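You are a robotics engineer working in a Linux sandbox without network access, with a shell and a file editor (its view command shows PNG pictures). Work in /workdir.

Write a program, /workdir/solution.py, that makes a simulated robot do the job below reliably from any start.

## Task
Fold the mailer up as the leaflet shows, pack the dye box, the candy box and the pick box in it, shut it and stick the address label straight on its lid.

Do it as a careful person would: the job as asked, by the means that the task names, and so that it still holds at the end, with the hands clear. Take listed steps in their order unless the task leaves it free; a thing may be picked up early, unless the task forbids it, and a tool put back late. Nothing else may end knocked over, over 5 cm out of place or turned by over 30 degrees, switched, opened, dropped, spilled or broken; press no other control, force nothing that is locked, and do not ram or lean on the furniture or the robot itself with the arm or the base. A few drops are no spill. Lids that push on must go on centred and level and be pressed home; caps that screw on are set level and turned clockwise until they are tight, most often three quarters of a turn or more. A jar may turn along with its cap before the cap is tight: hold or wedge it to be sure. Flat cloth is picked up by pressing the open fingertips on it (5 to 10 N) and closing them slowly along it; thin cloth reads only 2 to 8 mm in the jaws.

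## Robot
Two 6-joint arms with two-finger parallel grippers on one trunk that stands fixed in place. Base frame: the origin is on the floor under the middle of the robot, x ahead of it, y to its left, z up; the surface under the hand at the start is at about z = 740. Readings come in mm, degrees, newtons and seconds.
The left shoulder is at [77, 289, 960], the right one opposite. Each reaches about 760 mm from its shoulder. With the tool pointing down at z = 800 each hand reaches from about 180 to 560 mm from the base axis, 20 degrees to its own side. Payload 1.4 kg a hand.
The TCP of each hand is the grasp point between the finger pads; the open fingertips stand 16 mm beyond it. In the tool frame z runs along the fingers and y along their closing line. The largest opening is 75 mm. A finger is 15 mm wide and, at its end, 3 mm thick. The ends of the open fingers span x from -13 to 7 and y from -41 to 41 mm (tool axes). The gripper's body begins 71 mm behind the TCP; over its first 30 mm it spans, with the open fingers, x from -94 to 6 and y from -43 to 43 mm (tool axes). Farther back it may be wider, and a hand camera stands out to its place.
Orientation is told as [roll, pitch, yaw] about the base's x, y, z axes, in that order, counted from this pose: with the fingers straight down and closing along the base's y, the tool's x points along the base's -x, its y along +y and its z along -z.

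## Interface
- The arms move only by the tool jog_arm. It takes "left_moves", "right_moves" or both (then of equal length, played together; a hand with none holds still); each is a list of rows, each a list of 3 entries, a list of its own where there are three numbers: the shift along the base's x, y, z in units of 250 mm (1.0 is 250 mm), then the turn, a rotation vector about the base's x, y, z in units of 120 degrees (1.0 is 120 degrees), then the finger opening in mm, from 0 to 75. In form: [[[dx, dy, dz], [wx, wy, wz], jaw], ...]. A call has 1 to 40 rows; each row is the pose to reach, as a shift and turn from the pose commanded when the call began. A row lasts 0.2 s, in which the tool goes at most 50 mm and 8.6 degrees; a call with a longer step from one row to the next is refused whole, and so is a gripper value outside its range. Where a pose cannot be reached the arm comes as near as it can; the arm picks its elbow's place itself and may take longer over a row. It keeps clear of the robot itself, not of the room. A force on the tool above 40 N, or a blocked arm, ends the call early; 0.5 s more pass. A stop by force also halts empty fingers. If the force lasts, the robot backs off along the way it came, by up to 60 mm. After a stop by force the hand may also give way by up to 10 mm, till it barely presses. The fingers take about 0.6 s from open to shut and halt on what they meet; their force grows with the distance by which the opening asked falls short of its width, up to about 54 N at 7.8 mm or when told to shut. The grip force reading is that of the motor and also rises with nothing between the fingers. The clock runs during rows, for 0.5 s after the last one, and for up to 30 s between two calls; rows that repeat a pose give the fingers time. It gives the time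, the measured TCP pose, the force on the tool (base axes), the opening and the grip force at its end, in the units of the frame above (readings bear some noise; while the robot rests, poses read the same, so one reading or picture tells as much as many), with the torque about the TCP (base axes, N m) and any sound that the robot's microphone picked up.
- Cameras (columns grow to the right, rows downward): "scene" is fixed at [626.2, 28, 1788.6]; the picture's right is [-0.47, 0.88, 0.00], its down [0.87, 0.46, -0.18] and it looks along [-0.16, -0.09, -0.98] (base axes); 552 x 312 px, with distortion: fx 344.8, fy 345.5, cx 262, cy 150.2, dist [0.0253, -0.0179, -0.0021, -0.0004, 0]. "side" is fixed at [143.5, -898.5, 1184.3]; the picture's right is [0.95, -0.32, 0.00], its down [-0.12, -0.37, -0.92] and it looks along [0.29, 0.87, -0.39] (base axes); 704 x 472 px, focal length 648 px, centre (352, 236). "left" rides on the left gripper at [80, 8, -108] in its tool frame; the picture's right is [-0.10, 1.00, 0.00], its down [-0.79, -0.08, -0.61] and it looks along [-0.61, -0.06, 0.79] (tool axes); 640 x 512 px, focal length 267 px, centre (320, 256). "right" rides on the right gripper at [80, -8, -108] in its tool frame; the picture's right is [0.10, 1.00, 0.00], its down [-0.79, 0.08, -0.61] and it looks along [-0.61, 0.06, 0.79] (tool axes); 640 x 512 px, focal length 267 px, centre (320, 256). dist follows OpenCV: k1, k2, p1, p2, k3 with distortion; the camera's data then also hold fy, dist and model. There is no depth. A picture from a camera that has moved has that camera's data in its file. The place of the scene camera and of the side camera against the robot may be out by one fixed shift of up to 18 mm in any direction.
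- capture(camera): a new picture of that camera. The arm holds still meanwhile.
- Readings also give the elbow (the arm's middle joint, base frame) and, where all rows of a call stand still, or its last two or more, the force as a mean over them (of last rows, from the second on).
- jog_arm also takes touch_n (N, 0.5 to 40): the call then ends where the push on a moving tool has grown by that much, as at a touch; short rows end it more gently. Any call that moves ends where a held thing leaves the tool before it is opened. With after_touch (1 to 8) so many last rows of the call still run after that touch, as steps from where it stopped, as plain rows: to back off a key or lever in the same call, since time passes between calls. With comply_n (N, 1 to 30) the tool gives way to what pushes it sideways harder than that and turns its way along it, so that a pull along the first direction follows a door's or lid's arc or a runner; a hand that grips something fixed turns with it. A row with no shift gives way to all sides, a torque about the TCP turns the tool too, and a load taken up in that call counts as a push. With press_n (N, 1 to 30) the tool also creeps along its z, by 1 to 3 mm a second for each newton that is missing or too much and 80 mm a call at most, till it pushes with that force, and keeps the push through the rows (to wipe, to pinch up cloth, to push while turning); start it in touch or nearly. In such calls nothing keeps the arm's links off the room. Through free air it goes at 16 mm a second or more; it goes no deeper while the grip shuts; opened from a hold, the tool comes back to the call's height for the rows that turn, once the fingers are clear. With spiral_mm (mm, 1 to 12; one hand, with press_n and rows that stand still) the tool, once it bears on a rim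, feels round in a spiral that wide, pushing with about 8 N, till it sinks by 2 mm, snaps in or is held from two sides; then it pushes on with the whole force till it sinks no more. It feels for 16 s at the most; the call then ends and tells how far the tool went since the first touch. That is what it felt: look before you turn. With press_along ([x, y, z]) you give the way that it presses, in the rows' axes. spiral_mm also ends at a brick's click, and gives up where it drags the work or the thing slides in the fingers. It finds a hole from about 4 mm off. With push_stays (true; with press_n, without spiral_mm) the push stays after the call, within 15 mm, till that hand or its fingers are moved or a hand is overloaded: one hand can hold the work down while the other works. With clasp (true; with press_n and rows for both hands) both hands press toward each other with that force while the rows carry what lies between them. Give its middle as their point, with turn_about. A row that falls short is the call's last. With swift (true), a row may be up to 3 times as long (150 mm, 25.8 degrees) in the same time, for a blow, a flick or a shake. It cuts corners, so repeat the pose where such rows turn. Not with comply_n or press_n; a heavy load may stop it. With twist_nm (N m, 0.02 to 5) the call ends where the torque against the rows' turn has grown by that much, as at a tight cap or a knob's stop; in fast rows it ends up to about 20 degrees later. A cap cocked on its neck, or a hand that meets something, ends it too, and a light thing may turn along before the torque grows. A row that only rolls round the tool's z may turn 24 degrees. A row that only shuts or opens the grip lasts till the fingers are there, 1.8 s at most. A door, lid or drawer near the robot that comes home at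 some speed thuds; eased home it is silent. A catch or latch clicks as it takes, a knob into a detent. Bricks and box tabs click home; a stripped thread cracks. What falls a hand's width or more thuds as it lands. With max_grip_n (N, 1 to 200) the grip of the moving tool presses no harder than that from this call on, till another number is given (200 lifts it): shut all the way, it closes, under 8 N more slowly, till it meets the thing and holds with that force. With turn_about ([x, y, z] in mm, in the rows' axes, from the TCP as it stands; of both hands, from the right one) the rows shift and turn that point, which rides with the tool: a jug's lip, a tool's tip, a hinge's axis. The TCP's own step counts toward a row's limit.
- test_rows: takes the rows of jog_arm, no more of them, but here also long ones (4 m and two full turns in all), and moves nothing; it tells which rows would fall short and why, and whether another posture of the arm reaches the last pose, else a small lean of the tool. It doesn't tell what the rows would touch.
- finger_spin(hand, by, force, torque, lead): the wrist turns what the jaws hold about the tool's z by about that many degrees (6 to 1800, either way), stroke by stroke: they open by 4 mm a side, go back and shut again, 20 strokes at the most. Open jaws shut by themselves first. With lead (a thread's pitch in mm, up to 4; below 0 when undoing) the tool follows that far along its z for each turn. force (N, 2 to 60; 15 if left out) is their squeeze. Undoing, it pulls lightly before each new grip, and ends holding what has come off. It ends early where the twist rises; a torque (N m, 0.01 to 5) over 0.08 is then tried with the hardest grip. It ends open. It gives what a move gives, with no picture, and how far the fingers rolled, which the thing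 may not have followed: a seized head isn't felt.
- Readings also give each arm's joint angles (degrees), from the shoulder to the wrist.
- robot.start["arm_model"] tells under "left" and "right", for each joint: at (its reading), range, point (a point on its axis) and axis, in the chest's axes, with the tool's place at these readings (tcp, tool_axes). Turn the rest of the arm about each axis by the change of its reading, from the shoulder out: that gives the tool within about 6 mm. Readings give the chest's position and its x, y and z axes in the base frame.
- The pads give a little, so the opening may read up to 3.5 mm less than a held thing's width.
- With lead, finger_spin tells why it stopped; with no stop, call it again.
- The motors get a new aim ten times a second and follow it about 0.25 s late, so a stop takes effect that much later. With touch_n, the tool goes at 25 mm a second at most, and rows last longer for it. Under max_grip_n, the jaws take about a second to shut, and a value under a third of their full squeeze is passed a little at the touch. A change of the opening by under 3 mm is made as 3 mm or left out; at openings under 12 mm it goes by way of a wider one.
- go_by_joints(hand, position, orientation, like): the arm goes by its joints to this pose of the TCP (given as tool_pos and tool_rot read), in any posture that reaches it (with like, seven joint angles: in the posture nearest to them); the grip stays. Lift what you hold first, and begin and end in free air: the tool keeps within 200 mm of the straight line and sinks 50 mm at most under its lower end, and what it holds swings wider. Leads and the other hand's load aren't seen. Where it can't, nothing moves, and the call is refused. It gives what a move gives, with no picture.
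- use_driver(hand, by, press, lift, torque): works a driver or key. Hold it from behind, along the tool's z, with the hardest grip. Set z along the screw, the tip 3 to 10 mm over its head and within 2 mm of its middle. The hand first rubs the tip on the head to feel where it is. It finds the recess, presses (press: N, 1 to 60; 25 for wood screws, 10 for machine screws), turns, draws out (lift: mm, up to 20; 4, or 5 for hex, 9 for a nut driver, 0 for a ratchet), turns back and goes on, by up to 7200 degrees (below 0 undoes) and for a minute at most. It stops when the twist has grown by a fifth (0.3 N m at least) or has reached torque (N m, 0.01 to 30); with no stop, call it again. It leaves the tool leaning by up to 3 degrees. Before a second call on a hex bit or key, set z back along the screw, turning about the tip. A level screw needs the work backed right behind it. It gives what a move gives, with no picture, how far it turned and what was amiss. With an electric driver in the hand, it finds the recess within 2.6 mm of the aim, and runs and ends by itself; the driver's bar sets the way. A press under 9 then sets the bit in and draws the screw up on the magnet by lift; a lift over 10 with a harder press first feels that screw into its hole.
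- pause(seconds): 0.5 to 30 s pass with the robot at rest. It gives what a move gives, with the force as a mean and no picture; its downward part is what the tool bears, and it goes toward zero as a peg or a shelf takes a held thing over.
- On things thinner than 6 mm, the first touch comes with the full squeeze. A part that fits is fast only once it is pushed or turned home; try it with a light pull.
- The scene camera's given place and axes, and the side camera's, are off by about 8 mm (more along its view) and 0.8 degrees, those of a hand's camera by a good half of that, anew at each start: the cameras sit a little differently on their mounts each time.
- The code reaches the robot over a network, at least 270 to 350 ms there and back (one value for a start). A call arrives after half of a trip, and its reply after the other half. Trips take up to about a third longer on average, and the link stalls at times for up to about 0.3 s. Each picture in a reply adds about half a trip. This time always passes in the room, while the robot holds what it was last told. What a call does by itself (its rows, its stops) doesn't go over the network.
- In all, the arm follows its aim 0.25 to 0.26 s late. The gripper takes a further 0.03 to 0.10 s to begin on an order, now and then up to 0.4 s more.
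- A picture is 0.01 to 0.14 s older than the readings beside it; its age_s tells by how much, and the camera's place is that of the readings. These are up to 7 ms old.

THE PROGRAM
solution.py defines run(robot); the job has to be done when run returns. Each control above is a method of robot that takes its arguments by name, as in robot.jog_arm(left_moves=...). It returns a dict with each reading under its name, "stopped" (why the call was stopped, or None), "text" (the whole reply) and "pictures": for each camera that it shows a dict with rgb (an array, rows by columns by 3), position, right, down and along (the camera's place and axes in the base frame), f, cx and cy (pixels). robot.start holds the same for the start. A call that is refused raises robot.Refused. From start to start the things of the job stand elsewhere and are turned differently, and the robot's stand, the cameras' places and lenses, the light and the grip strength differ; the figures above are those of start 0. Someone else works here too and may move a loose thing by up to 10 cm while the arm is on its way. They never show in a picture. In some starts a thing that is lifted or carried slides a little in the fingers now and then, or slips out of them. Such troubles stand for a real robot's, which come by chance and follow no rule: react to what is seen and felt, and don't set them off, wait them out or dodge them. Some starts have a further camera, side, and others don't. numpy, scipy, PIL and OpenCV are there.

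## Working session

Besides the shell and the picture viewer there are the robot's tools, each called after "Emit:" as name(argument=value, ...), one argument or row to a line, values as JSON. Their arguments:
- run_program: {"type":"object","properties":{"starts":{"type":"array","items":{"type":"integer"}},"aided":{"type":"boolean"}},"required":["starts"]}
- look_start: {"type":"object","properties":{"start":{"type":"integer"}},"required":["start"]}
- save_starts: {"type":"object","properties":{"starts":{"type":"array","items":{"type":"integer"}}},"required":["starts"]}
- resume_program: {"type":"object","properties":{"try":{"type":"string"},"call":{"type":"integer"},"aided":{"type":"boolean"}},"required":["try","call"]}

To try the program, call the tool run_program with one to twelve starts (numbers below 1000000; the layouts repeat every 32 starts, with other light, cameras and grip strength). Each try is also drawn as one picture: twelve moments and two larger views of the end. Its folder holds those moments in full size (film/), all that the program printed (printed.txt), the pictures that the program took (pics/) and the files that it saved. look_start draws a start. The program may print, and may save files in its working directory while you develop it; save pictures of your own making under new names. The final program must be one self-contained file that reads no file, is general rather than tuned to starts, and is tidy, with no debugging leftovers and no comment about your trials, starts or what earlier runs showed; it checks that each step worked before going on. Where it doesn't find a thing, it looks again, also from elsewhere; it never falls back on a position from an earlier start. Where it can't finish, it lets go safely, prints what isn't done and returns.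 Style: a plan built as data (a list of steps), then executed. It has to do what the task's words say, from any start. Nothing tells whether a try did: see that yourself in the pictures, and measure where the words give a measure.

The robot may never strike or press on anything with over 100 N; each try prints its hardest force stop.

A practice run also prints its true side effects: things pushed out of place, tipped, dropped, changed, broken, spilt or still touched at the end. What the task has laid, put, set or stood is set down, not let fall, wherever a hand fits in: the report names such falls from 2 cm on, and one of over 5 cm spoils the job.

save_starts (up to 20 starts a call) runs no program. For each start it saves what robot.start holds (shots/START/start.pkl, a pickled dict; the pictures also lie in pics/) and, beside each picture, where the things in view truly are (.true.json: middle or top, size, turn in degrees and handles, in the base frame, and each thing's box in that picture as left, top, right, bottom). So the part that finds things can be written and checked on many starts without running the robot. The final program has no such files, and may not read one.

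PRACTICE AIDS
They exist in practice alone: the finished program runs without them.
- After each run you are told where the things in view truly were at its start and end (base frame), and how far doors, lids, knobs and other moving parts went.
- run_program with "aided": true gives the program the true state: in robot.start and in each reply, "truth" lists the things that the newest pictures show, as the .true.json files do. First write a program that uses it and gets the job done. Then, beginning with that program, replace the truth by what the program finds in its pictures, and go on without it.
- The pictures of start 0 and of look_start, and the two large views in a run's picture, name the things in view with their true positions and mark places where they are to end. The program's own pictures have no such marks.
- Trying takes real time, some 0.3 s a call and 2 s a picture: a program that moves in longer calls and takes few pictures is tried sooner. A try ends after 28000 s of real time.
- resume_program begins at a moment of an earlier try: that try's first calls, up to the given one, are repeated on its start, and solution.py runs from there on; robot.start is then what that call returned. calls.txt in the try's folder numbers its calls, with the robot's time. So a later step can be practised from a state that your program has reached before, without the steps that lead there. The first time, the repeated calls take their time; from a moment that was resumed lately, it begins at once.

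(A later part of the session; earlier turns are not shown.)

```bash
cd /workdir; cat src/d_view2.py src/e_rig.py src/f_survey.py
```

```text
# ---------------------------------------------------------------- the table, the boxes and the label

BOX_HEIGHT = 16
BOXES = {"pick box": (90, 45), "candy box": (80, 50), "dye box": (85, 52)}
LABEL, LABEL_HEIGHT = 95, 75
CLUTTER = 75        # what stands on the table is taken to be this high
TRUNK = 150.0       # the robot's own foot reaches this far ahead


def wood_colour(views, blank):
    """Red, blue and light of the table round the blank, as one camera shows them."""
    chart = Chart(cell=8.0)
    shape = chart.draw(blank.polygons())
    ring = cv2.dilate(shape, np.ones((11, 11))) > cv2.dilate(shape, np.ones((5, 5)))
    pixels = [np.dstack([chart.lay(view, image) for image in (view.red, view.blue, view.light)])
              [ring & (chart.lay(view, view.open) > 0.9)] for view in views]
    return np.median(np.vstack(pixels), axis=0)


def tints(view):
    """How much redder, bluer and lighter than the table each pixel is."""
    return view.red - view.wood[0], view.blue - view.wood[1], view.light / view.wood[2]


def bare(view):
    """Pixels that show the table or the card."""
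    red, blue, light = tints(view)
    return ((np.abs(red - 0.06) < 0.19) & (np.abs(blue + 0.02) < 0.21) & (light > 0.25)) | (view.card > 0)


def box_colour(view, name):
    red, blue, light = tints(view)
    return {"pick box": (red > 0.15) & (blue < np.minimum(-0.2, 0.5 - 1.4 * red)), "candy box": (red < -0.28) & (blue < 0.2),
            "dye box": (red > -0.2) & (blue > np.maximum(0.38, 0.25 + 0.5 * red)) & ((light > 0.3) | (red > 0.2))}[name]


def find_box(views, name, chart):
    """A box that lies on the table, known by its size, its colour and the eye printed on it: its place, or None."""
    length, width = BOXES[name]
    table = chart.merge(views, bare, BOX_HEIGHT - 4)
    other = chart.merge(views, lambda view: ~bare(view), BOX_HEIGHT - 4)
    colour = chart.merge(views, lambda view: box_colour(view, name), BOX_HEIGHT - 4)
    eye = chart.merge(views, lambda view: tints(view)[1] > 0.22, BOX_HEIGHT)
    top = [rectangle(length + 2, width + 2)]
    layers = [(other, 1, top, []), (np.minimum(2 * colour, 1), 0.6, top, []), (table, 0.8, [rectangle(length + 26, width + 26)], top),
              (np.minimum(1.5 * eye, 1), 0.5, [rectangle(20, 20) + (0.27 * length, 0, 0)], [])]
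    place, _ = chart.match(layers, range(0, 360, 6))
    place, shares = chart.match(layers, place.yaw + np.arange(-4, 5, 2))
    return place if (shares > (0.55, 0.3, 0.45, 0.35)).all() else None


def white(view, least=0.65):
    """Pixels that show the label, with its print filled in."""
    _, blue, light = tints(view)
    return cv2.morphologyEx(((blue > 0.27) & (light > least)).astype(np.uint8), cv2.MORPH_CLOSE, np.ones((7, 7)))


def sheet_layers(paper):
    sheet = [rectangle(LABEL, LABEL)]
    return [(paper, 1, sheet, []), (paper, -1, [rectangle(LABEL + 24, LABEL + 24)], sheet)]


def find_label(views, chart):
    """The label on its feeder: its place (v points from its free end to the feeder), or None."""
    dark = chart.merge(views, lambda view: (tints(view)[2] < 0.55) & ~bare(view), LABEL_HEIGHT)
    layers = sheet_layers(chart.merge(views, white, LABEL_HEIGHT))
    layers.append((dark, 0.6, [rectangle(120, 118, shift=35)], [rectangle(LABEL, LABEL)]))
    place, _ = chart.match(layers, range(-138, -41, 6))
    place, (inside, outside, feeder) = chart.match(layers, place.yaw + np.arange(-4, 4.1, 0.5))
    return place if inside - outside > 0.45 and feeder > 0.35 else None


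def find_label_over(view, mailer, height):
    """The label at some height over the mailer: its place, or None."""
    chart = Chart.around(mailer, 130, 1.5)
    paper = chart.merge([view], lambda view: white(view, 0.3), height)
    place, (inside, outside) = chart.match(sheet_layers(paper), mailer.yaw + np.arange(-42, 43, 1.5))
    return place if inside - outside > 0.45 else None


def signed_distance(mask, cell):
    return ((ndimage.distance_transform_edt(mask) - ndimage.distance_transform_edt(mask == 0)) * cell).astype(np.float32)


def box_outline(name, place, margin=0):
    return place.to_base(rectangle(BOXES[name][0] + 2 * margin, BOXES[name][1] + 2 * margin))


class Table:
    """Where the table top is and what stands on it, apart from the mailer and the boxes."""

    def __init__(self, views, blank, boxes, label):
        self.chart = chart = Chart()
        free = (chart.merge(views, bare) > 0.4) | (cv2.dilate(chart.draw(blank.polygons()), np.ones((3, 3))) > 0)
        pieces, _ = ndimage.label(ndimage.binary_opening(free, np.ones((3, 3))))
        free = pieces == np.bincount(pieces.ravel())[1:].argmax() + 1
        self.front = max(TRUNK, np.median([row[cells].min() for row, cells in zip(chart.x, free) if cells.sum() > 50]))
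        top = np.zeros(free.shape, np.uint8)
        cv2.fillConvexPoly(top, cv2.convexHull(cv2.findNonZero((free & (chart.x >= self.front)).astype(np.uint8))), 1)
        loose = chart.draw([box_outline(name, place, 15) for name, place in boxes.items()])
        covered = ndimage.binary_closing(ndimage.binary_erosion(top, iterations=3) & ~free & (loose == 0), np.ones((6, 6)))
        feeder = chart.draw([label.to_base(rectangle(LABEL, LABEL)), label.to_base(rectangle(120, 118, shift=35))])
        self.taken = ndimage.binary_opening(covered, np.ones((5, 5))) | (feeder > 0)
        self.to_things, self.to_edge = signed_distance(~self.taken, chart.cell), signed_distance(top, chart.cell)

    def clutter(self):
        """Points on top of what stands on the table."""
        points = np.dstack([self.chart.x, self.chart.y, np.full_like(self.chart.x, TABLE + CLUTTER)])
        return points[::7, ::7][self.taken[::7, ::7]]

    def clear_of(self, polygons):
        """A function that tells how far points are from these polygons."""
        distances = signed_distance(self.chart.draw(polygons) == 0, self.chart.cell)
        return lambda points: sample(distances, self.chart.index(points), 500.0) if polygons else np.full(len(points), 500.0)

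    def room(self, points):
        """How far these points are from the nearest thing that stands on the table."""
        return sample(self.to_things, self.chart.index(points), 500.0)

    def inset(self, points):
        """How far within the table's edge these points are."""
        return sample(self.to_edge, self.chart.index(points), -100.0)


# ---------------------------------------------------------------- the robot and its cameras

REST = Spot((340, 0, 200))                  # in HOME
HOME = Frame(330, 0)
CAMERA = vec(0, -80, 124)                   # from the fingertips of an unturned hand
SIGHT = vec(0, 0.24, -0.97)                 # through the middle of what the gripper leaves open


def arm_solids(hand):
    """The hand and its arm as convex sets of points."""
    position, axes, joints = hand.true_pose()
    ball = np.vstack([np.eye(3), -np.eye(3), corners((-1, 1), (-1, 1), (-1, 1)) / math.sqrt(3)])
    links = [np.vstack([joints[i] + ball * radius, joints[i + 1] + ball * radius]) for i, radius in ((1, 65), (2, 55), (3, 50))]
    return [part @ axes.T + position for part in gripper_parts(hand.opening)], links


def find_fingertips(views):
    """The pixels of the two open fingertips: the dark wedges that stay the same in all of a hand's pictures."""
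    brightest = np.max([view.rgb[190:270, 200:440, 0] for view in views], axis=0).astype(np.float32)
    fine = cv2.resize(brightest, None, fx=4, fy=4, interpolation=cv2.INTER_CUBIC)
    dark = fine < (np.percentile(fine, 3) + np.median(fine[:40])) / 2
    tips = []
    for first in (0, 480):
        blobs, _ = ndimage.label(dark[:, first:first + 480])
        rows, columns = np.nonzero(blobs == np.bincount(blobs[-1], minlength=2)[1:].argmax() + 1)
        if len(rows) < 2000 or rows.min() == 0:
            return None
        tips.append((first + columns[rows < rows.min() + 6].mean(), rows.min()))
    return (vec(*tips) - 1.5) / 4 + (200, 190)


def looking_at(target, turn, distance):
    """The spot from which the hand's camera has the target in plain view."""
    return Spot(vec(*target) - turn @ (SIGHT * distance + CAMERA), turn)


class Rig:
    """The robot: its two hands, its latest readings and its cameras."""

    def __init__(self, robot, mailer):
        self.robot, self.last, self.mailer, self.clutter = robot, robot.start, mailer, np.zeros((0, 3))
        self.left, self.right = self.hands = Hand(self, "left", mailer), Hand(self, "right", mailer)

    def obstacles(self, hand):
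        """Points on what a hand may run into: the mailer, the other hand, what stands on the table and the robot's foot."""
        gripper, links = arm_solids(hand.other)
        return np.vstack([self.mailer.surface(), *gripper, dense(gripper[-3:], 40), links[-1], self.clutter, FOOT])

    def call(self, control, **arguments):
        try:
            reply = getattr(self.robot, control)(**arguments)
        except self.robot.Refused as refusal:
            raise Trouble(f"{control} was refused: {refusal}") from refusal
        self.last = reply if "left_tool_pos" in reply else self.last
        return reply

    def shoot(self, hand=None):
        """A picture from a hand's camera or the scene camera, with the robot itself left out."""
        name = hand.name if hand else "scene"
        view = View(self.call("capture", camera=name)["pictures"][name])
        if hand:
            view.side, view.wood, view.angles, view.given = hand.side, hand.wood, hand.angles(), copy.copy(view)
            view.position, view.axes = hand.calibration.camera_pose(view)
        for each in self.hands:
            gripper, links = arm_solids(each)
            if each is hand:
                view.hide(gripper[:-1], 14)
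            else:
                view.hide(gripper + links, 10)
        return view

    def calibrate(self, views, blank):
        """Finds how the arms truly stand, and the blank's place, from the hands' pictures of the flat blank."""
        shots = {1: [], -1: []}
        for view in views:
            fitted, information, count = align(view, blank)
            if count > 90:
                covariance = 1.6 * np.linalg.inv(information + 1e-4 * np.eye(6)) + np.diag([0.6] * 3 + [0.08] * 3) ** 2
                shots[view.side].append((view, fitted, np.linalg.cholesky(np.linalg.inv(covariance)).T))
        if min(map(len, shots.values())) < 4:
            raise Trouble("the hands' cameras do not see enough of the blank")
        tips = {side: find_fingertips([view for view in views if view.side == side]) for side in shots}

        def misfit(values):
            errors, turn = [], rz(values[38])
            for side, own in zip(shots, values[:36].reshape(2, 18)):
                arm = Calibration(side, Calibration.USUAL + own * Calibration.SPREAD)
                if tips[side] is not None:
                    errors.append((arm.fingertip_pixels(shots[side][0][0]) - tips[side]).ravel() / 0.6)
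                for view, fitted, weight in shots[side]:
                    position, axes = arm.camera_pose(view)
                    position = blank.origin + turn.T @ (position - blank.origin - vec(*values[36:38], 0))
                    errors.append(weight @ np.r_[position - fitted.position, rotation_vector(turn.T @ axes @ fitted.axes.T)])
            return np.concatenate(errors)

        values, prior = np.zeros(39), np.diag([1.0] * 36 + [0.0] * 3)
        for scale in (100, 6, 2, 2):
            errors = misfit(values)
            slopes = np.array([(misfit(values + step) - errors) / 0.01 for step in np.eye(39) * 0.01]).T
            weighted = slopes.T / np.sqrt(1 + (errors / scale) ** 2)
            values -= np.linalg.solve(weighted @ slopes + prior, weighted @ errors + prior @ values)
        for hand, own in zip(self.hands, values[:36].reshape(2, 18)):
            hand.calibration = Calibration(hand.side, Calibration.USUAL + own * Calibration.SPREAD)
            for view in views:
                if view.side == hand.side:
                    view.position, view.axes = hand.calibration.camera_pose(view)
        blank.put(Frame(blank.x + values[36], blank.y + values[37], blank.yaw + values[38]))


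# ---------------------------------------------------------------- the job's state, and looking

TOUR = ((-30, 10, 15, 310), (0, 0, 30, 290), (0, 0, 0, 240), (0, 30, 0, 290), (45, 15, 5, 350), (60, 0, 25, 300),
        (90, 0, 0, 240), (90, 45, 0, 290), (125, 22, 12, 320))      # yaw, lean out, lean back, distance
OVERVIEWS = (((300, 240, 0), 28), ((330, -20, 0), 0))               # target in HOME, lean back
ABOVE = Spot((60, 30, 150), rx(8))
OVER_FRONT = Spot((140, 5, 170), ry(20) @ rz(90))
BEFORE = Spot((60, -110, 170), rx(30))
BESIDE = Spot((175, 10, 255), ry(52) @ rz(90))
INTO = Spot((10, -58, 150), ry(10) @ rz(90))


def facing(hand, place):
    """A frame at a place whose v axis points away from the hand's shoulder."""
    return Frame(place.x, place.y, math.degrees(math.atan2(place.y - 300 * hand.side, place.x - 60)) - 90)


class Job:
    """The robot and all that it knows of the table."""

    def __init__(self, robot):
        self.mailer = Mailer()
        self.rig = Rig(robot, self.mailer)
        self.boxes, self.packed, self.label, self.table = {}, [], None, None

    def picture(self, hand, spot, frame=None):
        """A picture from a spot, or from a safer one near it."""
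        obstacles = self.rig.obstacles(hand)
        with hand.working_in(frame or self.mailer):
            shift = min(corners((0, 30, 60), (0, -30, 30, 60), (0, -20, 30)),
                        key=lambda shift: hand.risk(hand.pose(spot.shifted(*shift)), spot.jaw, obstacles) + np.abs(shift).sum() / 2)
            hand.travel(spot.shifted(*shift), rest=2)
        return self.rig.shoot(hand)

    def picture_of(self, hand, place, height, distance):
        """A picture of something on the table, from as steeply above as the hand gets."""
        frame = Frame(place.x, place.y, np.clip(facing(hand, place).yaw, -130, -50))
        spot = max((looking_at((0, 0, height), rx(back), distance).opened(75) for back in (-10, 0, 12, 24, 36, 48)),
                   key=lambda spot: min(hand.leeway([spot], frame), 12) + spot.turn[2, 2])
        return self.picture(hand, spot, frame)

    def look(self, hand, spot, spans=None, frame=None):
        """Finds the mailer's place anew, and the angles of the creases in spans (least and most for each)."""
        views = [self.picture(hand, spot, frame)]
        for attempt in range(3):
            seen, share = locate(views, self.mailer, spans or {}, far=attempt > 0)
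            if share > 0.4:
                self.mailer.put(seen)
                self.mailer.angles = seen.angles
                return
            if attempt:
                views = [self.picture(hand, spot.shifted(30, -20, 60), frame)]
        raise Trouble("the mailer is not to be found")

    def angle(self, crease):
        return self.mailer.angles[crease]


def rest(hand, jaw=None):
    """Takes the hand up and out to its own side."""
    with hand.working_in(HOME):
        spot = REST.opened(hand.jaw if jaw is None else jaw)
        if np.linalg.norm(hand.spot().tip - spot.tip) > 15 or spot.jaw != hand.jaw:
            hand.travel(spot)


def survey(job):
    """Finds the blank, calibrates the arms on it from all round, and finds the other things."""
    rig, views = job.rig, []
    for hand in rig.hands:
        rest(hand, 75)
        views += [job.picture(hand, looking_at(target, rx(back), 370).opened(75), HOME) for target, back in OVERVIEWS]
        rest(hand)
    middle = find_blank(views + [rig.shoot()])[0].to_base((0, 50, 0))
    centre = Frame(np.clip(middle[0], 370, 470), np.clip(middle[1], -120, 60))
    for hand in rig.hands:
        spots = [looking_at((50, 0, 0), rx(back) @ ry(out) @ rz(yaw), distance).opened(75) for yaw, out, back, distance in TOUR]
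        views += [job.picture(hand, spot, centre) for spot in spots if hand.leeway([spot], centre) > 1]
        rest(hand)
    blank, score = find_blank(views)
    if score < 0.5:
        raise Trouble("the blank is not to be found")
    rig.calibrate(views, blank)
    job.mailer.put(blank)
    for hand in rig.hands:
        own = [view for view in views if view.side == hand.side]
        hand.wood = wood_colour(own, blank)
        for view in own:
            view.wood = hand.wood
    chart = Chart((TRUNK - 20, 850), (blank.y - 480, blank.y + 480))
    job.boxes, job.label = {name: find_box(views, name, chart) for name in BOXES}, find_label(views, chart)
    if job.label is None or None in job.boxes.values():
        raise Trouble("the boxes and the label are not all to be found")
    job.table = Table(views, blank, job.boxes, job.label)
    rig.clutter = job.table.clutter()
```

```bash
cd /workdir; cat src/g_place.py src/h_fold.py
```

```text
# ---------------------------------------------------------------- choosing places

LOCAL = Frame(0, 0, 0)
SLAB = vec(174, TABLE + 120)    # the arms keep off the robot's foot up to this edge: x and z


def clearance(beside, above):
    """The least distance from a block, of points that are so far beside it and above it; negative within it."""
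    return (np.hypot(np.maximum(beside, 0), np.maximum(above, 0)) + np.minimum(np.maximum(beside, above), 0)).min()


class Demand:
    """What some work asks of a place: that the hands reach its spots, and room for them and for what they work on."""

    def __init__(self, job, spots, body, foot, avoid=None, obstacles=None):
        self.table, self.body, self.obstacles = job.table, body, obstacles
        self.avoid = avoid or job.table.clear_of([box_outline(*box) for box in job.boxes.items()])
        self.poses = [(hand.side, *hand.pose(spot, LOCAL)) for hand, spot in spots]
        hands = np.vstack([np.vstack(gripper_parts(spot.jaw)) @ axes.T + position - LOCAL.origin
                           for (_, spot), (_, position, axes) in zip(spots, self.poses)])
        self.hands = hands[hands[:, 2] < max(150, hands[:, 2].min() + 1)]
        self.low = np.vstack([points[points[:, 2] < BOX_HEIGHT + 20] for points in (body, hands)])
        self.foot = np.vstack([foot, hands[hands[:, 2] < 6]])

    def margins(self, place):
        """How much there is to spare, in degrees of the joints' ranges or in units of 4 mm."""
        axes, shift, table = place.axes, vec(place.x, place.y, 0), self.table
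        reach = min(leeway(side, axes @ position + shift, axes @ turn) for side, position, turn in self.poses)
        body, hands, low, foot = map(place.to_base, (self.body, self.hands, self.low, self.foot))
        lengths = (clearance(table.room(hands), self.hands[:, 2] - CLUTTER), table.room(body).min() + 8,
                   clearance(self.avoid(low), self.low[:, 2] - BOX_HEIGHT) + 8, table.inset(foot).min() + 8,
                   table.inset(body).min() + 110, clearance(*(hands[:, ::2] - SLAB).T))
        if self.obstacles is not None:
            lengths += (min(gap(self.obstacles, side, axes @ position + shift, axes @ turn, 70) for side, position, turn in self.poses),)
        return np.r_[reach, vec(*lengths) / 4]

    def cost(self, place):
        margins = self.margins(place)
        return float((np.maximum(0, 8 - margins) ** 2 + 40 * np.maximum(0, 2 - margins)).sum())


def mailer_demand(job, spots, mailer=None, avoid=None):
    body = dense((mailer or job.mailer).changed((0, 0, 0)).polygons()) - LOCAL.origin
    return Demand(job, spots, body[body[:, 2] < CLUTTER + 10], rectangle(200, 90, shift=14), avoid)


def best_station(job, demand, near):
    """The best place for the mailer, facing the robot and not needlessly far from a given one."""
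    def score(values):
        place = Frame(*values)
        return -demand.cost(place) - (place.distance(near) / 60) ** 2 - ((place.yaw + 90) / 8) ** 2

    grid = corners(job.table.front + np.arange(50, 300, 25), range(-150, 151, 30), range(-126, -53, 12))
    return Frame(*climb(score, max(grid, key=score), (12, 15, 6))[0])


def blend(keys, step=15):
    """Places along a way through these (x, y, yaw), about so many mm or a third as many degrees apart."""
    legs = [np.linspace(a, b, 2 + int(np.abs((b - a) * (1, 1, 3)).max() / step))[1:] for a, b in zip(keys, keys[1:])]
    return np.vstack(legs)


def route(job, goal):
    """A way for the flat blank to a place, turning about its middle where there is most room."""
    middle, mailer = vec(0, 63, 0), job.mailer
    outline = (dense([panel.outline for panel in PANELS.values()], 25) - middle) @ (1, 1j, 0)
    start, end = mailer.to_base(middle)[:2], goal.to_base(middle)[:2]
    short = wrap(goal.yaw - mailer.yaw)

    def cost(way):
        points = (way[:, :2] @ (1, 1j))[:, None] + np.exp(1j * np.radians(way[:, 2:])) * outline
        points = np.dstack([points.real, points.imag])
        tight = np.maximum(0, 25 - job.table.room(points).min(axis=1))
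        overhang = np.maximum(0, -20 - job.table.inset(points).min(axis=1))
        return tight.max() ** 2 + (tight ** 2).sum() / 20 + overhang.max() ** 2 / 100 + 3 * len(way)

    vias = [(start + end) / 2, *(end + corners(range(-120, 41, 20), range(-150, 151, 30)))]
    ways = [blend([vec(*start, mailer.yaw), vec(*via, mailer.yaw + share * turn),
                   vec(*via, mailer.yaw + (1 - share) * turn), vec(*end, mailer.yaw + turn)])
            for turn in (short, short - math.copysign(360, short)) if abs(turn) < 230 for via in vias for share in (0, 0.25, 0.5)]
    return [Frame(*(way[:2] - (rz(way[2]) @ middle)[:2]), wrap(way[2])) for way in min(ways, key=cost)]


def carry(job, hand, spot, way):
    """Takes the mailer along a way by the hold that the hand has on it."""
    if way:
        goals = [hand.command(spot.shifted(z=3), place) for place in [job.mailer] + way]
        job.mailer.put(way[-1])
        hand.follow(goals + [hand.command(spot)], speed=80, spin=25, rest=1)


def way_to_station(job, spots):
    """The way to a better place for the work at these spots; empty if the present one will do."""
    demand, mailer = mailer_demand(job, spots), job.mailer
    goal = best_station(job, demand, mailer)
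    if demand.cost(mailer) < demand.cost(goal) + 6:
        return []
    return [Frame(*values) for values in blend([vec(mailer.x, mailer.y, mailer.yaw), vec(goal.x, goal.y, goal.yaw)], 30)]


# ---------------------------------------------------------------- folding: poses

@dataclass
class Leaf:
    """A panel that lies flat, as a hand takes it."""
    crease: str
    hinge: tuple
    out: tuple          # from the hinge to the free edge
    length: float
    turn: np.ndarray    # the hand's, with a finger on each side of the panel
    gap: float          # how far behind the hinge the one finger stands
    squeeze: float
    press: float
    shove: float = 3.6  # the arm's push toward the hinge

    def folded(self, angle):
        return rotation(np.cross((*self.out, 0), (0, 0, 1)) * angle)

    def astride(self, angle, jaw, behind, height=2.8, press=0, grip=None, shoving=True):
        """One finger on the card behind the hinge, and the hand turned up about it by an angle."""
        out = vec(*self.out, 0)
        push = -out * self.shove * shoving * press / self.press - (0, 0, press)
        finger = -int(np.sign(out @ self.turn[:, 0]))
        return Spot(vec(*self.hinge, height) - out * behind, self.folded(angle) @ self.turn, jaw, push, finger, grip).raised()

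    def pinched(self, angle, radius, jaw=0):
        """The fingers on both faces of the panel as it stands at an angle."""
        tip = vec(*self.hinge, HALF) + self.folded(angle) @ (*self.out, 0) * radius
        return Spot(tip, self.folded(angle - 90) @ self.turn, jaw)

    def strokes(self):
        return [self.astride(angle, 75, self.gap) for angle in (0, 44)]


def back_ear(hand, sign=1, flip=0, lean=25):
    name = hand.name if sign > 0 else hand.other.name
    return Leaf(f"{name} back ear", (100 * sign, 92), (sign, 0), 53.5, rx(lean) @ rz(flip), 9, 5.5, 18)


def inner_wall(hand):
    return Leaf(f"{hand.name} inner wall", (180.1, 0), (1, 0), 67.2, rx(10), 4.5, 7, 18)


def front_wall(u=50, lean=10):
    return Leaf("front wall", (u, -59), (0, -1), 69.5, ry(lean) @ rz(90), 2, 11, 14, 9)


BACK_WALL_UP, TIPPED_UP = 83, 64
ON_BASE = Spot((70, 0, 2), ry(12), 20).pressing(12)
ON_SIDE = Spot((150, 10, 2), ry(10), 20).pressing(10)
ON_FLAT_FRONT = Spot((30, -76, 2), rx(15) @ ry(22) @ rz(90)).raised().pressing(18)
ON_WALL = Spot((100, -18, 48), rx(29))
ON_FRONT = Spot((68, -59.5, 45), ry(30) @ rz(90))


def ear_push(angle, radius=40, force=0):
    """Shut fingers against the outer face of a back ear."""
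    normal = polar(angle + 90)
    u, z = vec(100, HALF + 2) + radius * polar(angle) - 3 * normal
    return Spot((u, 92, z), rx(20) @ ry(np.interp(angle, (60, 150), (25, 8))), push=(force * normal[0], 0, force * normal[1]))


def front_ear_hold(angle, jaw=0, yaw=None):
    """The fingers from above on a front ear, once the front wall stands."""
    turn = rx(4) @ rz((angle if yaw is None else yaw) - 90)
    return Spot(vec(100, -59, HALF) + rx(4) @ (*(34 * polar(angle)), 42), turn, jaw)


def back_ear_hold(wall, lean, ear=90, jaw=0):
    """The fingers on a standing back ear, with the back wall at an angle."""
    tip = vec(0, 59, HALF) + rx(wall) @ (100 + 37 * polar(ear)[0], 26, 37 * polar(ear)[1])
    return Spot(tip, rx(wall) @ ry(90 - ear) @ rx(lean), jaw).backed(-8)


def tipped_up(angle, ear=90, jaw=0):
    """The same hold, with the blank tipped up about the front wall's hinge."""
    hold, hinge = back_ear_hold(-angle / 6, 4, ear, jaw), vec(0, -59, HALF)
    return replace(hold, tip=hinge + rx(angle) @ (hold.tip - hinge), turn=rx(angle) @ hold.turn)


def at_side(u, z, lean, jaw, back, push=(0, 0, 0)):
    """The inner fingertip at a side wall; the farther the hand leans back, the farther it reaches along the wall."""
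    return Spot((u, np.interp(back, (27, 50), (-20, 30)), z), rx(back) @ ry(lean), jaw, push, -1)


def on_roll(outer, inner, radius, lean, jaw, force, back):
    """The inner finger against the inner wall, with the outer wall at one angle and the inner one folded on by another."""
    normal = polar(outer + inner - 90)
    top = vec(103.3, HALF) + 70 * polar(outer) + 6.8 * polar(outer + max(inner / 4, min(90, inner - 42)))
    u, z = top + radius * polar(outer + inner) + HALF * normal
    return at_side(u, z, lean, jaw, back, (-force * normal[0], 0, -force * normal[1]))


def on_rolled(jaw, height=31, force=0):
    """The fingers astride a rolled wall, with the palm over its top."""
    return Spot((min(99.5, 106 - jaw / 2), 28, height), rx(50), jaw).pressing(force)


ROLL_START = [at_side(265, 80, 30, 0, 10), at_side(270, 28, 42, 0, 10), at_side(265, 10, 42, 0, 10)]
ROLL_UP = [at_side(225, 10, 42, 0, 10), at_side(200, 13, 42, 0, 10), on_roll(24, 28, 15, 42, 0, 0, 14),
           on_roll(55, 26, 15, 42, 30, 3, 22), on_roll(86, 26, 15, 42, 60, 5, 27)]
ROLL_IN = [at_side(87, 90, 40, 56, 27, (-6, 0, -2)), at_side(72, 83, 36, 50, 27, (-3, 0, -3)),
           on_roll(90, 95, 34, 30, 48, 5, 34), on_roll(90, 120, 38, 16, 48, 5, 44), on_roll(90, 145, 42, 4, 42, 4, 50)]


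def raising_grips(job, count):
    """The hands take turns at the back ears to raise the back wall: each grip's hand, first and last angle, and lean."""
    angles = np.linspace(0, BACK_WALL_UP, count + 1)
    return [(job.rig.hands[(count - 1 - i) % 2], first, last, 37 - last) for i, (first, last) in enumerate(zip(angles, angles[1:]))]


def done_by(hand, spots, hold=None):
    return [(hand, spot) for spot in spots] + ([(hand.other, hold)] if hold else [])


def side_work(job):
    hand = job.rig.right
    spots = back_ear(hand, lean=30).strokes() + inner_wall(hand).strokes() + [ear_push(35, 62), ear_push(158), ON_BASE]
    return done_by(hand, spots) + done_by(hand.other, spots)


def tipping_work(hand):
    return done_by(hand, [tipped_up(0), tipped_up(TIPPED_UP)], ON_FLAT_FRONT)


def front_stroke_work(hand):
    return done_by(hand, [front_wall().astride(angle, 75, 6) for angle in (0, 40)], ON_SIDE)


def front_wall_work(hand):
    return done_by(hand, [front_wall(20, 35).pinched(angle, 34) for angle in (66, 100, 148)])


def raising_work(job, count):
    return [(hand, back_ear_hold(wall, lean)) for hand, *walls, lean in raising_grips(job, count) for wall in walls]


def ear_work(job):
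    spots = [front_ear_hold(angle) for angle in (14, 90, 158)] + [ON_SIDE]
    return done_by(job.rig.left, spots) + done_by(job.rig.right, spots) + raising_work(job, 4)


def roll_work(hand):
    hold = ON_WALL if hand.side > 0 else back_ear_hold(BACK_WALL_UP, 37 - BACK_WALL_UP)
    return done_by(hand, ROLL_START + ROLL_UP[1:] + ROLL_IN[::2] + [on_rolled(10, 26)], hold)
```

```bash
cd /workdir; cat src/i_fold.py
```

```text
# ---------------------------------------------------------------- folding: skills

def stroke(hand, leaf, angle, top, tilt):
    """Creases a panel upward: one finger holds the card down behind the hinge, the other turns the free edge up."""
    flat, span = angle < 6, leaf.length * polar(angle)[0]
    behind = leaf.gap if flat else min(9, 75 - span)
    wide, tilt, grip = min(75, span + behind + 7), tilt if flat else 1.5, leaf.length - 15 if flat else 0
    astride = leaf.astride(-tilt, wide, behind if flat else wide - span - 7, 9)
    hand.travel(astride.shifted(z=70))
    hand.go(astride.shifted(z=12))
    miss = np.clip(hand.miss(astride)[:2], -4, 4)

    def landed(jaw, height, grip=None, shoving=False):
        spot = leaf.astride(-tilt, jaw, behind, height, leaf.press, grip, shoving).shifted(*miss)
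        return spot.centred() if flat else spot

    if not flat:
        hand.go(landed(wide, 9).pressing(0), speed=30, rest=1)
    height = 1.8 + hand.settle(landed(wide, 1.8))
    hand.go(landed(span + behind, height, grip, not flat), rest=8, max_grip_n=leaf.squeeze * (1.6 if angle > 22 else 1))
    caught = angle > 22 or hand.opening > span - 8
    if caught:
        hand.go(*[leaf.astride(turned, hand.opening, behind, height, leaf.press, grip, turned > 0 or not flat)
                  for turned in np.r_[np.linspace(-tilt, 5, 8), 12:top:7, top]], spin=25, rest=1)
    if not caught or flat or not 1 < hand.opening < 0.6 * leaf.length:
        turned, jaw = top if caught else -tilt, hand.opening
        eased = leaf.astride(turned, jaw, behind, height + 1, 0, grip)
        hand.go(eased, eased, leaf.astride(turned, min(75, jaw + 12), behind, height + 2), rest=2, max_grip_n=leaf.squeeze)
        hand.go(leaf.astride(0.6 * turned, 75, behind, 35), leaf.astride(0, 75, behind, 90), max_grip_n=200)
        return
    hand.go(leaf.astride(0, 3, HALF, height + 1, 8, 0), rest=4, max_grip_n=200)
    hand.go(*[leaf.astride(turned, 3, HALF, height + 1 + turned / 30, 0.6 * leaf.press, 0) for turned in np.linspace(0, 25, 9)],
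            spin=20, rest=3)
    hand.go(*[leaf.astride(turned, 3, HALF, height + 2, 2, 0) for turned in np.linspace(25, -10, 5)])
    hand.go(leaf.astride(-10, 24, 10, height + 5), rest=3)
    hand.go(leaf.astride(-5, 24, -5, height + 90))


def look_at_leaf(job, hand, leaf):
    """Measures a panel's crease from above and in front, however the mailer is turned."""
    target = job.mailer.to_base(hand.mirror @ vec(*leaf.hinge, 0))
    spot = OVER_FRONT.shifted(-50, 64) if leaf.crease == "front wall" else ABOVE.shifted(-100, -92)
    job.look(hand, spot, {leaf.crease: (-2, 100)}, Frame(*target[:2]))
    return job.angle(leaf.crease)


def raise_leaf(job, hand, leaf, goal, top=44):
    """Strokes a panel up till it stays at an angle."""
    for tilt in (2.2, 3.4, 1.2, 4.6, 2.8, 0.4, 5.4, 1.8, 4.0, 2.4):
        if look_at_leaf(job, hand, leaf) >= goal:
            return
        try:
            stroke(hand, leaf, job.angle(leaf.crease), top, tilt)
        except Trouble as trouble:
            print(f"While stroking the {leaf.crease}: {trouble}")
            hand.grip(75, max_grip_n=200)
            hand.go(leaf.astride(0, 75, 0, 10), leaf.astride(0, 75, 0, 90), speed=80)
    raise Trouble(f"the {leaf.crease} does not come up")


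def take_leaf(job, hand, leaf, radius, angle):
    """Pinches a panel that stands up, with the fingers at an angle near its own."""
    around = leaf.pinched(angle, radius, 40 if angle > 55 else 30)
    hand.travel(around.backed(55), rest=1)
    hand.go(around, speed=80, rest=1)
    try:
        hand.pinch(leaf.pinched(angle, radius))
    except Trouble:
        hand.leave(30)
        raise


def best_handle(job, way):
    """The hand and the back ear by which the blank gets farthest along a way, and how far that is."""
    def progress(choice):
        hand, leaf = choice
        angle = job.angle(leaf.crease)
        hold = leaf.pinched(max(angle, 50), 30)
        start = hand.leeway([hold, hold.backed(55)] + (leaf.strokes() if angle < 42 else []))
        leeways = np.array([start] + [hand.leeway([hold], place) for place in way])
        count = int(np.argmax(np.append(leeways, -1) < 4)) - 1
        return count * (1 if angle < 42 else 2) + min(leeways[:count + 1].min(initial=60), 15) / 20, count

    choices = [(hand, back_ear(hand, sign, flip, lean)) for hand in job.rig.hands
               for sign in (1, -1) for lean in (25, -25, 12, -12, 0, 32, -32) for flip in (0, 180)]
    best = max(choices, key=progress)
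    return *best, progress(best)[1]


def bring_blank(job, spots, slack=6):
    """Slides the blank, by a back ear, to a place for the work at these spots."""
    demand = mailer_demand(job, spots)
    goal = best_station(job, demand, job.mailer)
    for _ in range(8):
        if demand.cost(job.mailer) < demand.cost(goal) + slack:
            return
        way = route(job, goal)
        hand, leaf, count = best_handle(job, way)
        if count < 1:
            raise Trouble("no ear of the blank is within reach")
        rest(hand.other)
        if look_at_leaf(job, hand, leaf) < 42:
            raise_leaf(job, hand, leaf, 45)
            continue
        angle = job.angle(leaf.crease) + 3
        take_leaf(job, hand, leaf, 30, angle)
        carry(job, hand, leaf.pinched(angle, 30), way[:count])
        hand.leave(22, 60)
        look_at_leaf(job, hand, leaf)
        slack = max(slack, 25)
    raise Trouble("the blank does not come to its place")


@contextmanager
def held_down(hand, spot):
    """The hand presses the card on the table meanwhile."""
    hand.travel(spot.pressing(0).shifted(z=90))
    hand.go(spot.pressing(0).shifted(z=14), rest=1)
    hand.settle(spot)
    yield
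    hand.go(spot.pressing(0).shifted(z=90))
    rest(hand)


def lay_out(job):
    """Clears the boxes out of the way and brings the blank to where both hands can work on it."""
    work = side_work(job) + tipping_work(job.rig.right) + front_stroke_work(job.rig.right)
    park_boxes(job, work_area(job, work))
    bring_blank(job, work)


def fold_back_ear(job, hand):
    leaf = back_ear(hand)
    if hand.leeway(leaf.strokes()) < 8:
        leaf = back_ear(hand, lean=31)
    rest(hand.other)
    raise_leaf(job, hand, leaf, 44)
    if job.angle(leaf.crease) > 82:
        return
    with held_down(hand.other, ON_BASE):
        for _ in range(3):
            if look_at_leaf(job, hand, leaf) > 82:
                break
            hand.go(ear_push(35, 62).shifted(z=70), ear_push(35, 62))
            hand.go(*[ear_push(angle, force=max(0, angle - 70) / 13) for angle in np.linspace(50, 158, 9)], speed=50, rest=8)
            hand.go(*[ear_push(angle) for angle in (130, 100, 75)], ear_push(65, 70), ear_push(70, 120), speed=90)
    if look_at_leaf(job, hand, leaf) < 78:
        raise Trouble(f"the {leaf.crease} does not stay up")


def crease_inner_wall(job, hand):
    """Lifts the inner wall's edge a little, so that a finger gets under it later."""
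    rest(hand.other)
    raise_leaf(job, hand, inner_wall(hand), 14)


def take_back_ear(hand, hold):
    """Pinches a standing back ear at a spot."""
    around = hold.opened(30)
    hand.travel(around.backed(80))
    hand.go(around.backed(40))
    hand.go(around, speed=80, rest=1)
    hand.pinch(hold)


def crease_front_wall(job):
    """One hand presses the front wall on the table while the other tips the rest of the blank up by a back ear."""
    hand = min(job.rig.hands, key=lambda each: mailer_demand(job, tipping_work(each)).cost(job.mailer))
    crease = f"{hand.name} back ear"
    rest(hand.other)
    job.look(hand, ABOVE.shifted(20), {crease: (65, 105)})
    ear = job.angle(crease)
    take_back_ear(hand, tipped_up(0, ear))
    with held_down(hand.other, ON_FLAT_FRONT):
        hand.go(*[tipped_up(angle, ear) for angle in np.linspace(0, TIPPED_UP, 14)], speed=60, spin=25, rest=12)
        hand.go(*[tipped_up(angle, ear) for angle in np.linspace(TIPPED_UP, 30, 7)], speed=80)
    hand.go(*[tipped_up(angle, ear) for angle in np.linspace(30, 0, 7)], speed=80, rest=1)
    hand.leave()
    if look_at_leaf(job, hand, front_wall()) < 10:
        raise Trouble("the front wall stays flat")


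def fold_front_wall(job):
    """Strokes the front wall up, then bends it well beyond upright so that it stays standing."""
    def cost(hand):
        demand = mailer_demand(job, front_wall_work(hand))
        return demand.cost(best_station(job, demand, job.mailer)) + mailer_demand(job, front_stroke_work(hand)).cost(job.mailer)

    hand = min(job.rig.hands[::-1], key=cost)
    rest(hand.other)
    if job.angle("front wall") < 48:
        if min(each.leeway([spot]) for each, spot in front_stroke_work(hand)) < 0:
            bring_blank(job, front_stroke_work(hand))
            rest(hand.other)
        look_at_leaf(job, hand, front_wall())
        rest(hand)
        with held_down(hand.other, ON_SIDE):
            raise_leaf(job, hand, front_wall(), 48, top=40)
    leaf = front_wall(20, 35)
    for _ in range(3):
        angle = look_at_leaf(job, hand, leaf)
        if angle > 80:
            return
        angle = max(angle, min(angle + 9, 80))
        take_leaf(job, hand, leaf, 34, angle)
        carry(job, hand, leaf.pinched(angle, 34), way_to_station(job, front_wall_work(hand)))
        hand.swing([leaf.pinched(turned, 34) for turned in np.linspace(angle, 148, 9)], 14, rest=6, push_stays=True)
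        job.rig.call("pause", seconds=30)
        hand.swing([leaf.pinched(turned, 34) for turned in np.linspace(148, 85, 6)], 8)
        job.mailer.angles[leaf.crease] = 85
        hand.nudge((0, 0, 12), speed=50, rest=1)
        hand.anchor()
        carry(job, hand, leaf.pinched(85, 34), way_to_station(job, ear_work(job)))
        hand.leave()
    raise Trouble("the front wall does not stay up")


def fold_front_ear(job, hand):
    crease = f"{hand.name} front ear"
    spans = {"front wall": (70, 100), crease: (-35, 110)}
    rest(hand)
    with held_down(hand.other, ON_SIDE):
        for _ in range(4):
            job.look(hand, OVER_FRONT, spans)
            angle = job.angle(crease)
            if angle > 80:
                return
            start = max(angle, 14)
            around = front_ear_hold(angle, 56, start)
            hand.go(around.shifted(z=80), around, rest=1)
            hand.go(front_ear_hold(start, 10), speed=20)
            hand.pinch(front_ear_hold(start))
            hand.go(*[front_ear_hold(turned) for turned in np.linspace(start, 158, 12)], rest=10)
            hand.go(*[front_ear_hold(turned) for turned in np.linspace(158, 87, 6)])
            hand.grip(24)
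            hand.go(front_ear_hold(87, 24).shifted(z=80))
            job.mailer.angles[crease] = 87
    raise Trouble(f"the {crease} does not stay folded")


def raise_back_wall(job):
    """Swings the back wall up by its ears. The left hand keeps it up."""
    count = 2 if min(hand.leeway([spot]) for hand, spot in raising_work(job, 2)) > 3 else 4
    rest(job.rig.left)
    rest(job.rig.right)
    for hand, first, last, lean in raising_grips(job, count):
        crease = f"{hand.name} back ear"
        job.look(hand, ABOVE.shifted(20, -first, first / 2), {"back wall": (first - 15, first + 10), crease: (65, 105)})
        first, ear = job.angle("back wall"), job.angle(crease)
        take_back_ear(hand, back_ear_hold(first, lean, ear))
        if hand.other.opening < 10 and first > 10:
            hand.other.leave(distance=70)
            rest(hand.other)
        walls = np.linspace(first, last, 8)
        hand.swing([back_ear_hold(wall, lean, np.interp(wall - first, (0, 20), (ear, 90))) for wall in walls],
                   8 if last < 50 else 14, rest=5, push_stays=True)
        job.mailer.angles.update({"back wall": last, crease: 90})
    job.look(job.rig.right, BEFORE, {"back wall": (60, 100)})
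    if job.angle("back wall") < 78:
        raise Trouble("the back wall does not come up")


def slide_by_ear(job):
    """The left hand, which holds the back wall up, slides the mailer to where the right wall can be rolled."""
    hand, way = job.rig.left, way_to_station(job, roll_work(job.rig.right))
    if way:
        rest(hand.other)
        hold = hand.spot()
        hand.swing([hold] * (1 + len(way)), 6, [job.mailer] + way, rest=2, push_stays=True)
        job.mailer.put(way[-1])


def roll(hand):
    """Rolls a side wall over the two ears, pushing near its top so that both creases there break."""
    hand.travel(ROLL_START[0])
    hand.go(ROLL_START[1])
    hand.go(ROLL_START[2], speed=60, rest=2)
    hand.go(*ROLL_UP, speed=60, rest=1)
    hand.go(*ROLL_IN, speed=35, rest=1)


def press_home(hand):
    """The fingers squeeze a rolled wall's tabs to their slots and ease off; then the palm presses the wall down."""
    heard = hand.go(on_rolled(30, 34), on_rolled(20), speed=25, rest=1)
    for ease in (7, 11, 5, 15, 7):
        heard += hand.go(replace(on_rolled(9), grip=0), speed=25, rest=4, max_grip_n=200)
        if hand.opening < 6:
            raise Trouble("the wall has not come along")
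        if hand.opening < 10:
            heard += hand.grip(0, 3, max_grip_n=ease)
            height = 29
            while heard.count("click") < 2 and hand.force < 27 and height > 12:
                heard += hand.go(replace(on_rolled(9, height, 10), grip=0), speed=15, rest=2)
                height -= min(3, (33 - hand.force) / 6)
        if heard.count("click") > (ease == 7):
            hand.grip(20, max_grip_n=200)
            hand.go(on_rolled(20), on_rolled(20, 95), speed=80)
            return
        heard += hand.go(on_rolled(hand.opening + 5), speed=30, rest=1, max_grip_n=200)
    raise Trouble("its tabs do not click")


def roll_wall(job, hand, hold):
    """Rolls a side wall, again if need be, while the other hand keeps its hold on the mailer."""
    outer, top, inner = (f"{hand.name} {part}" for part in ("outer wall", "wall top", "inner wall"))
    spans = {}
    for _ in range(4):
        hold()
        job.look(hand, BEFORE.shifted(70), spans)
        try:
            roll(hand)
            press_home(hand)
            job.mailer.angles.update({outer: 90, top: 85, inner: 95, "front wall": 90, "back wall": 90,
                                      f"{hand.name} back ear": 90, f"{hand.name} front ear": 90})
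            return
        except Trouble as trouble:
            print(f"While rolling the {hand.name} wall: {trouble}")
        hand.leave(40, 85)
        job.mailer.angles.update({outer: 50, top: 35, inner: 70})
        spans = {outer: (0, 95), top: (0, 90), inner: (0, 100)}
    raise Trouble(f"the {hand.name} wall does not click home")


def take_wall(hand, spot, back):
    """Takes hold of a standing wall from above."""
    hand.travel(spot.opened(34).backed(back))
    hand.go(spot.opened(34).backed(42), rest=1)
    hand.go(spot.opened(34), speed=80, rest=1)
    hand.pinch(spot)
    hand.go(spot.pressing(8), rest=1)


def release_wall(hand):
    hand.grip(30)
    hand.nudge(-60 * hand.aim[1][:, 2], speed=100)
    rest(hand)


def fold_right_wall(job):
    left, right = job.rig.hands
    slide_by_ear(job)
    roll_wall(job, right, lambda: left.grip(0, rest=6, press_n=12, press_along=DOWN, push_stays=True))


def fold_left_wall(job):
    left, right = job.rig.hands
    job.look(right, BEFORE)
    take_wall(right, ON_WALL, 85)
    if left.opening < 10:
        left.grip(20)
        left.anchor()
        left.nudge((0, 0, 70), speed=60)
    rest(left)
    carry(job, right, ON_WALL, way_to_station(job, roll_work(left)))
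    roll_wall(job, left, lambda: right.go(ON_WALL.pressing(8), rest=1))
    rest(left)
    carry(job, right, ON_WALL, way_to_station(job, closing_work(job)))
    release_wall(right)
```

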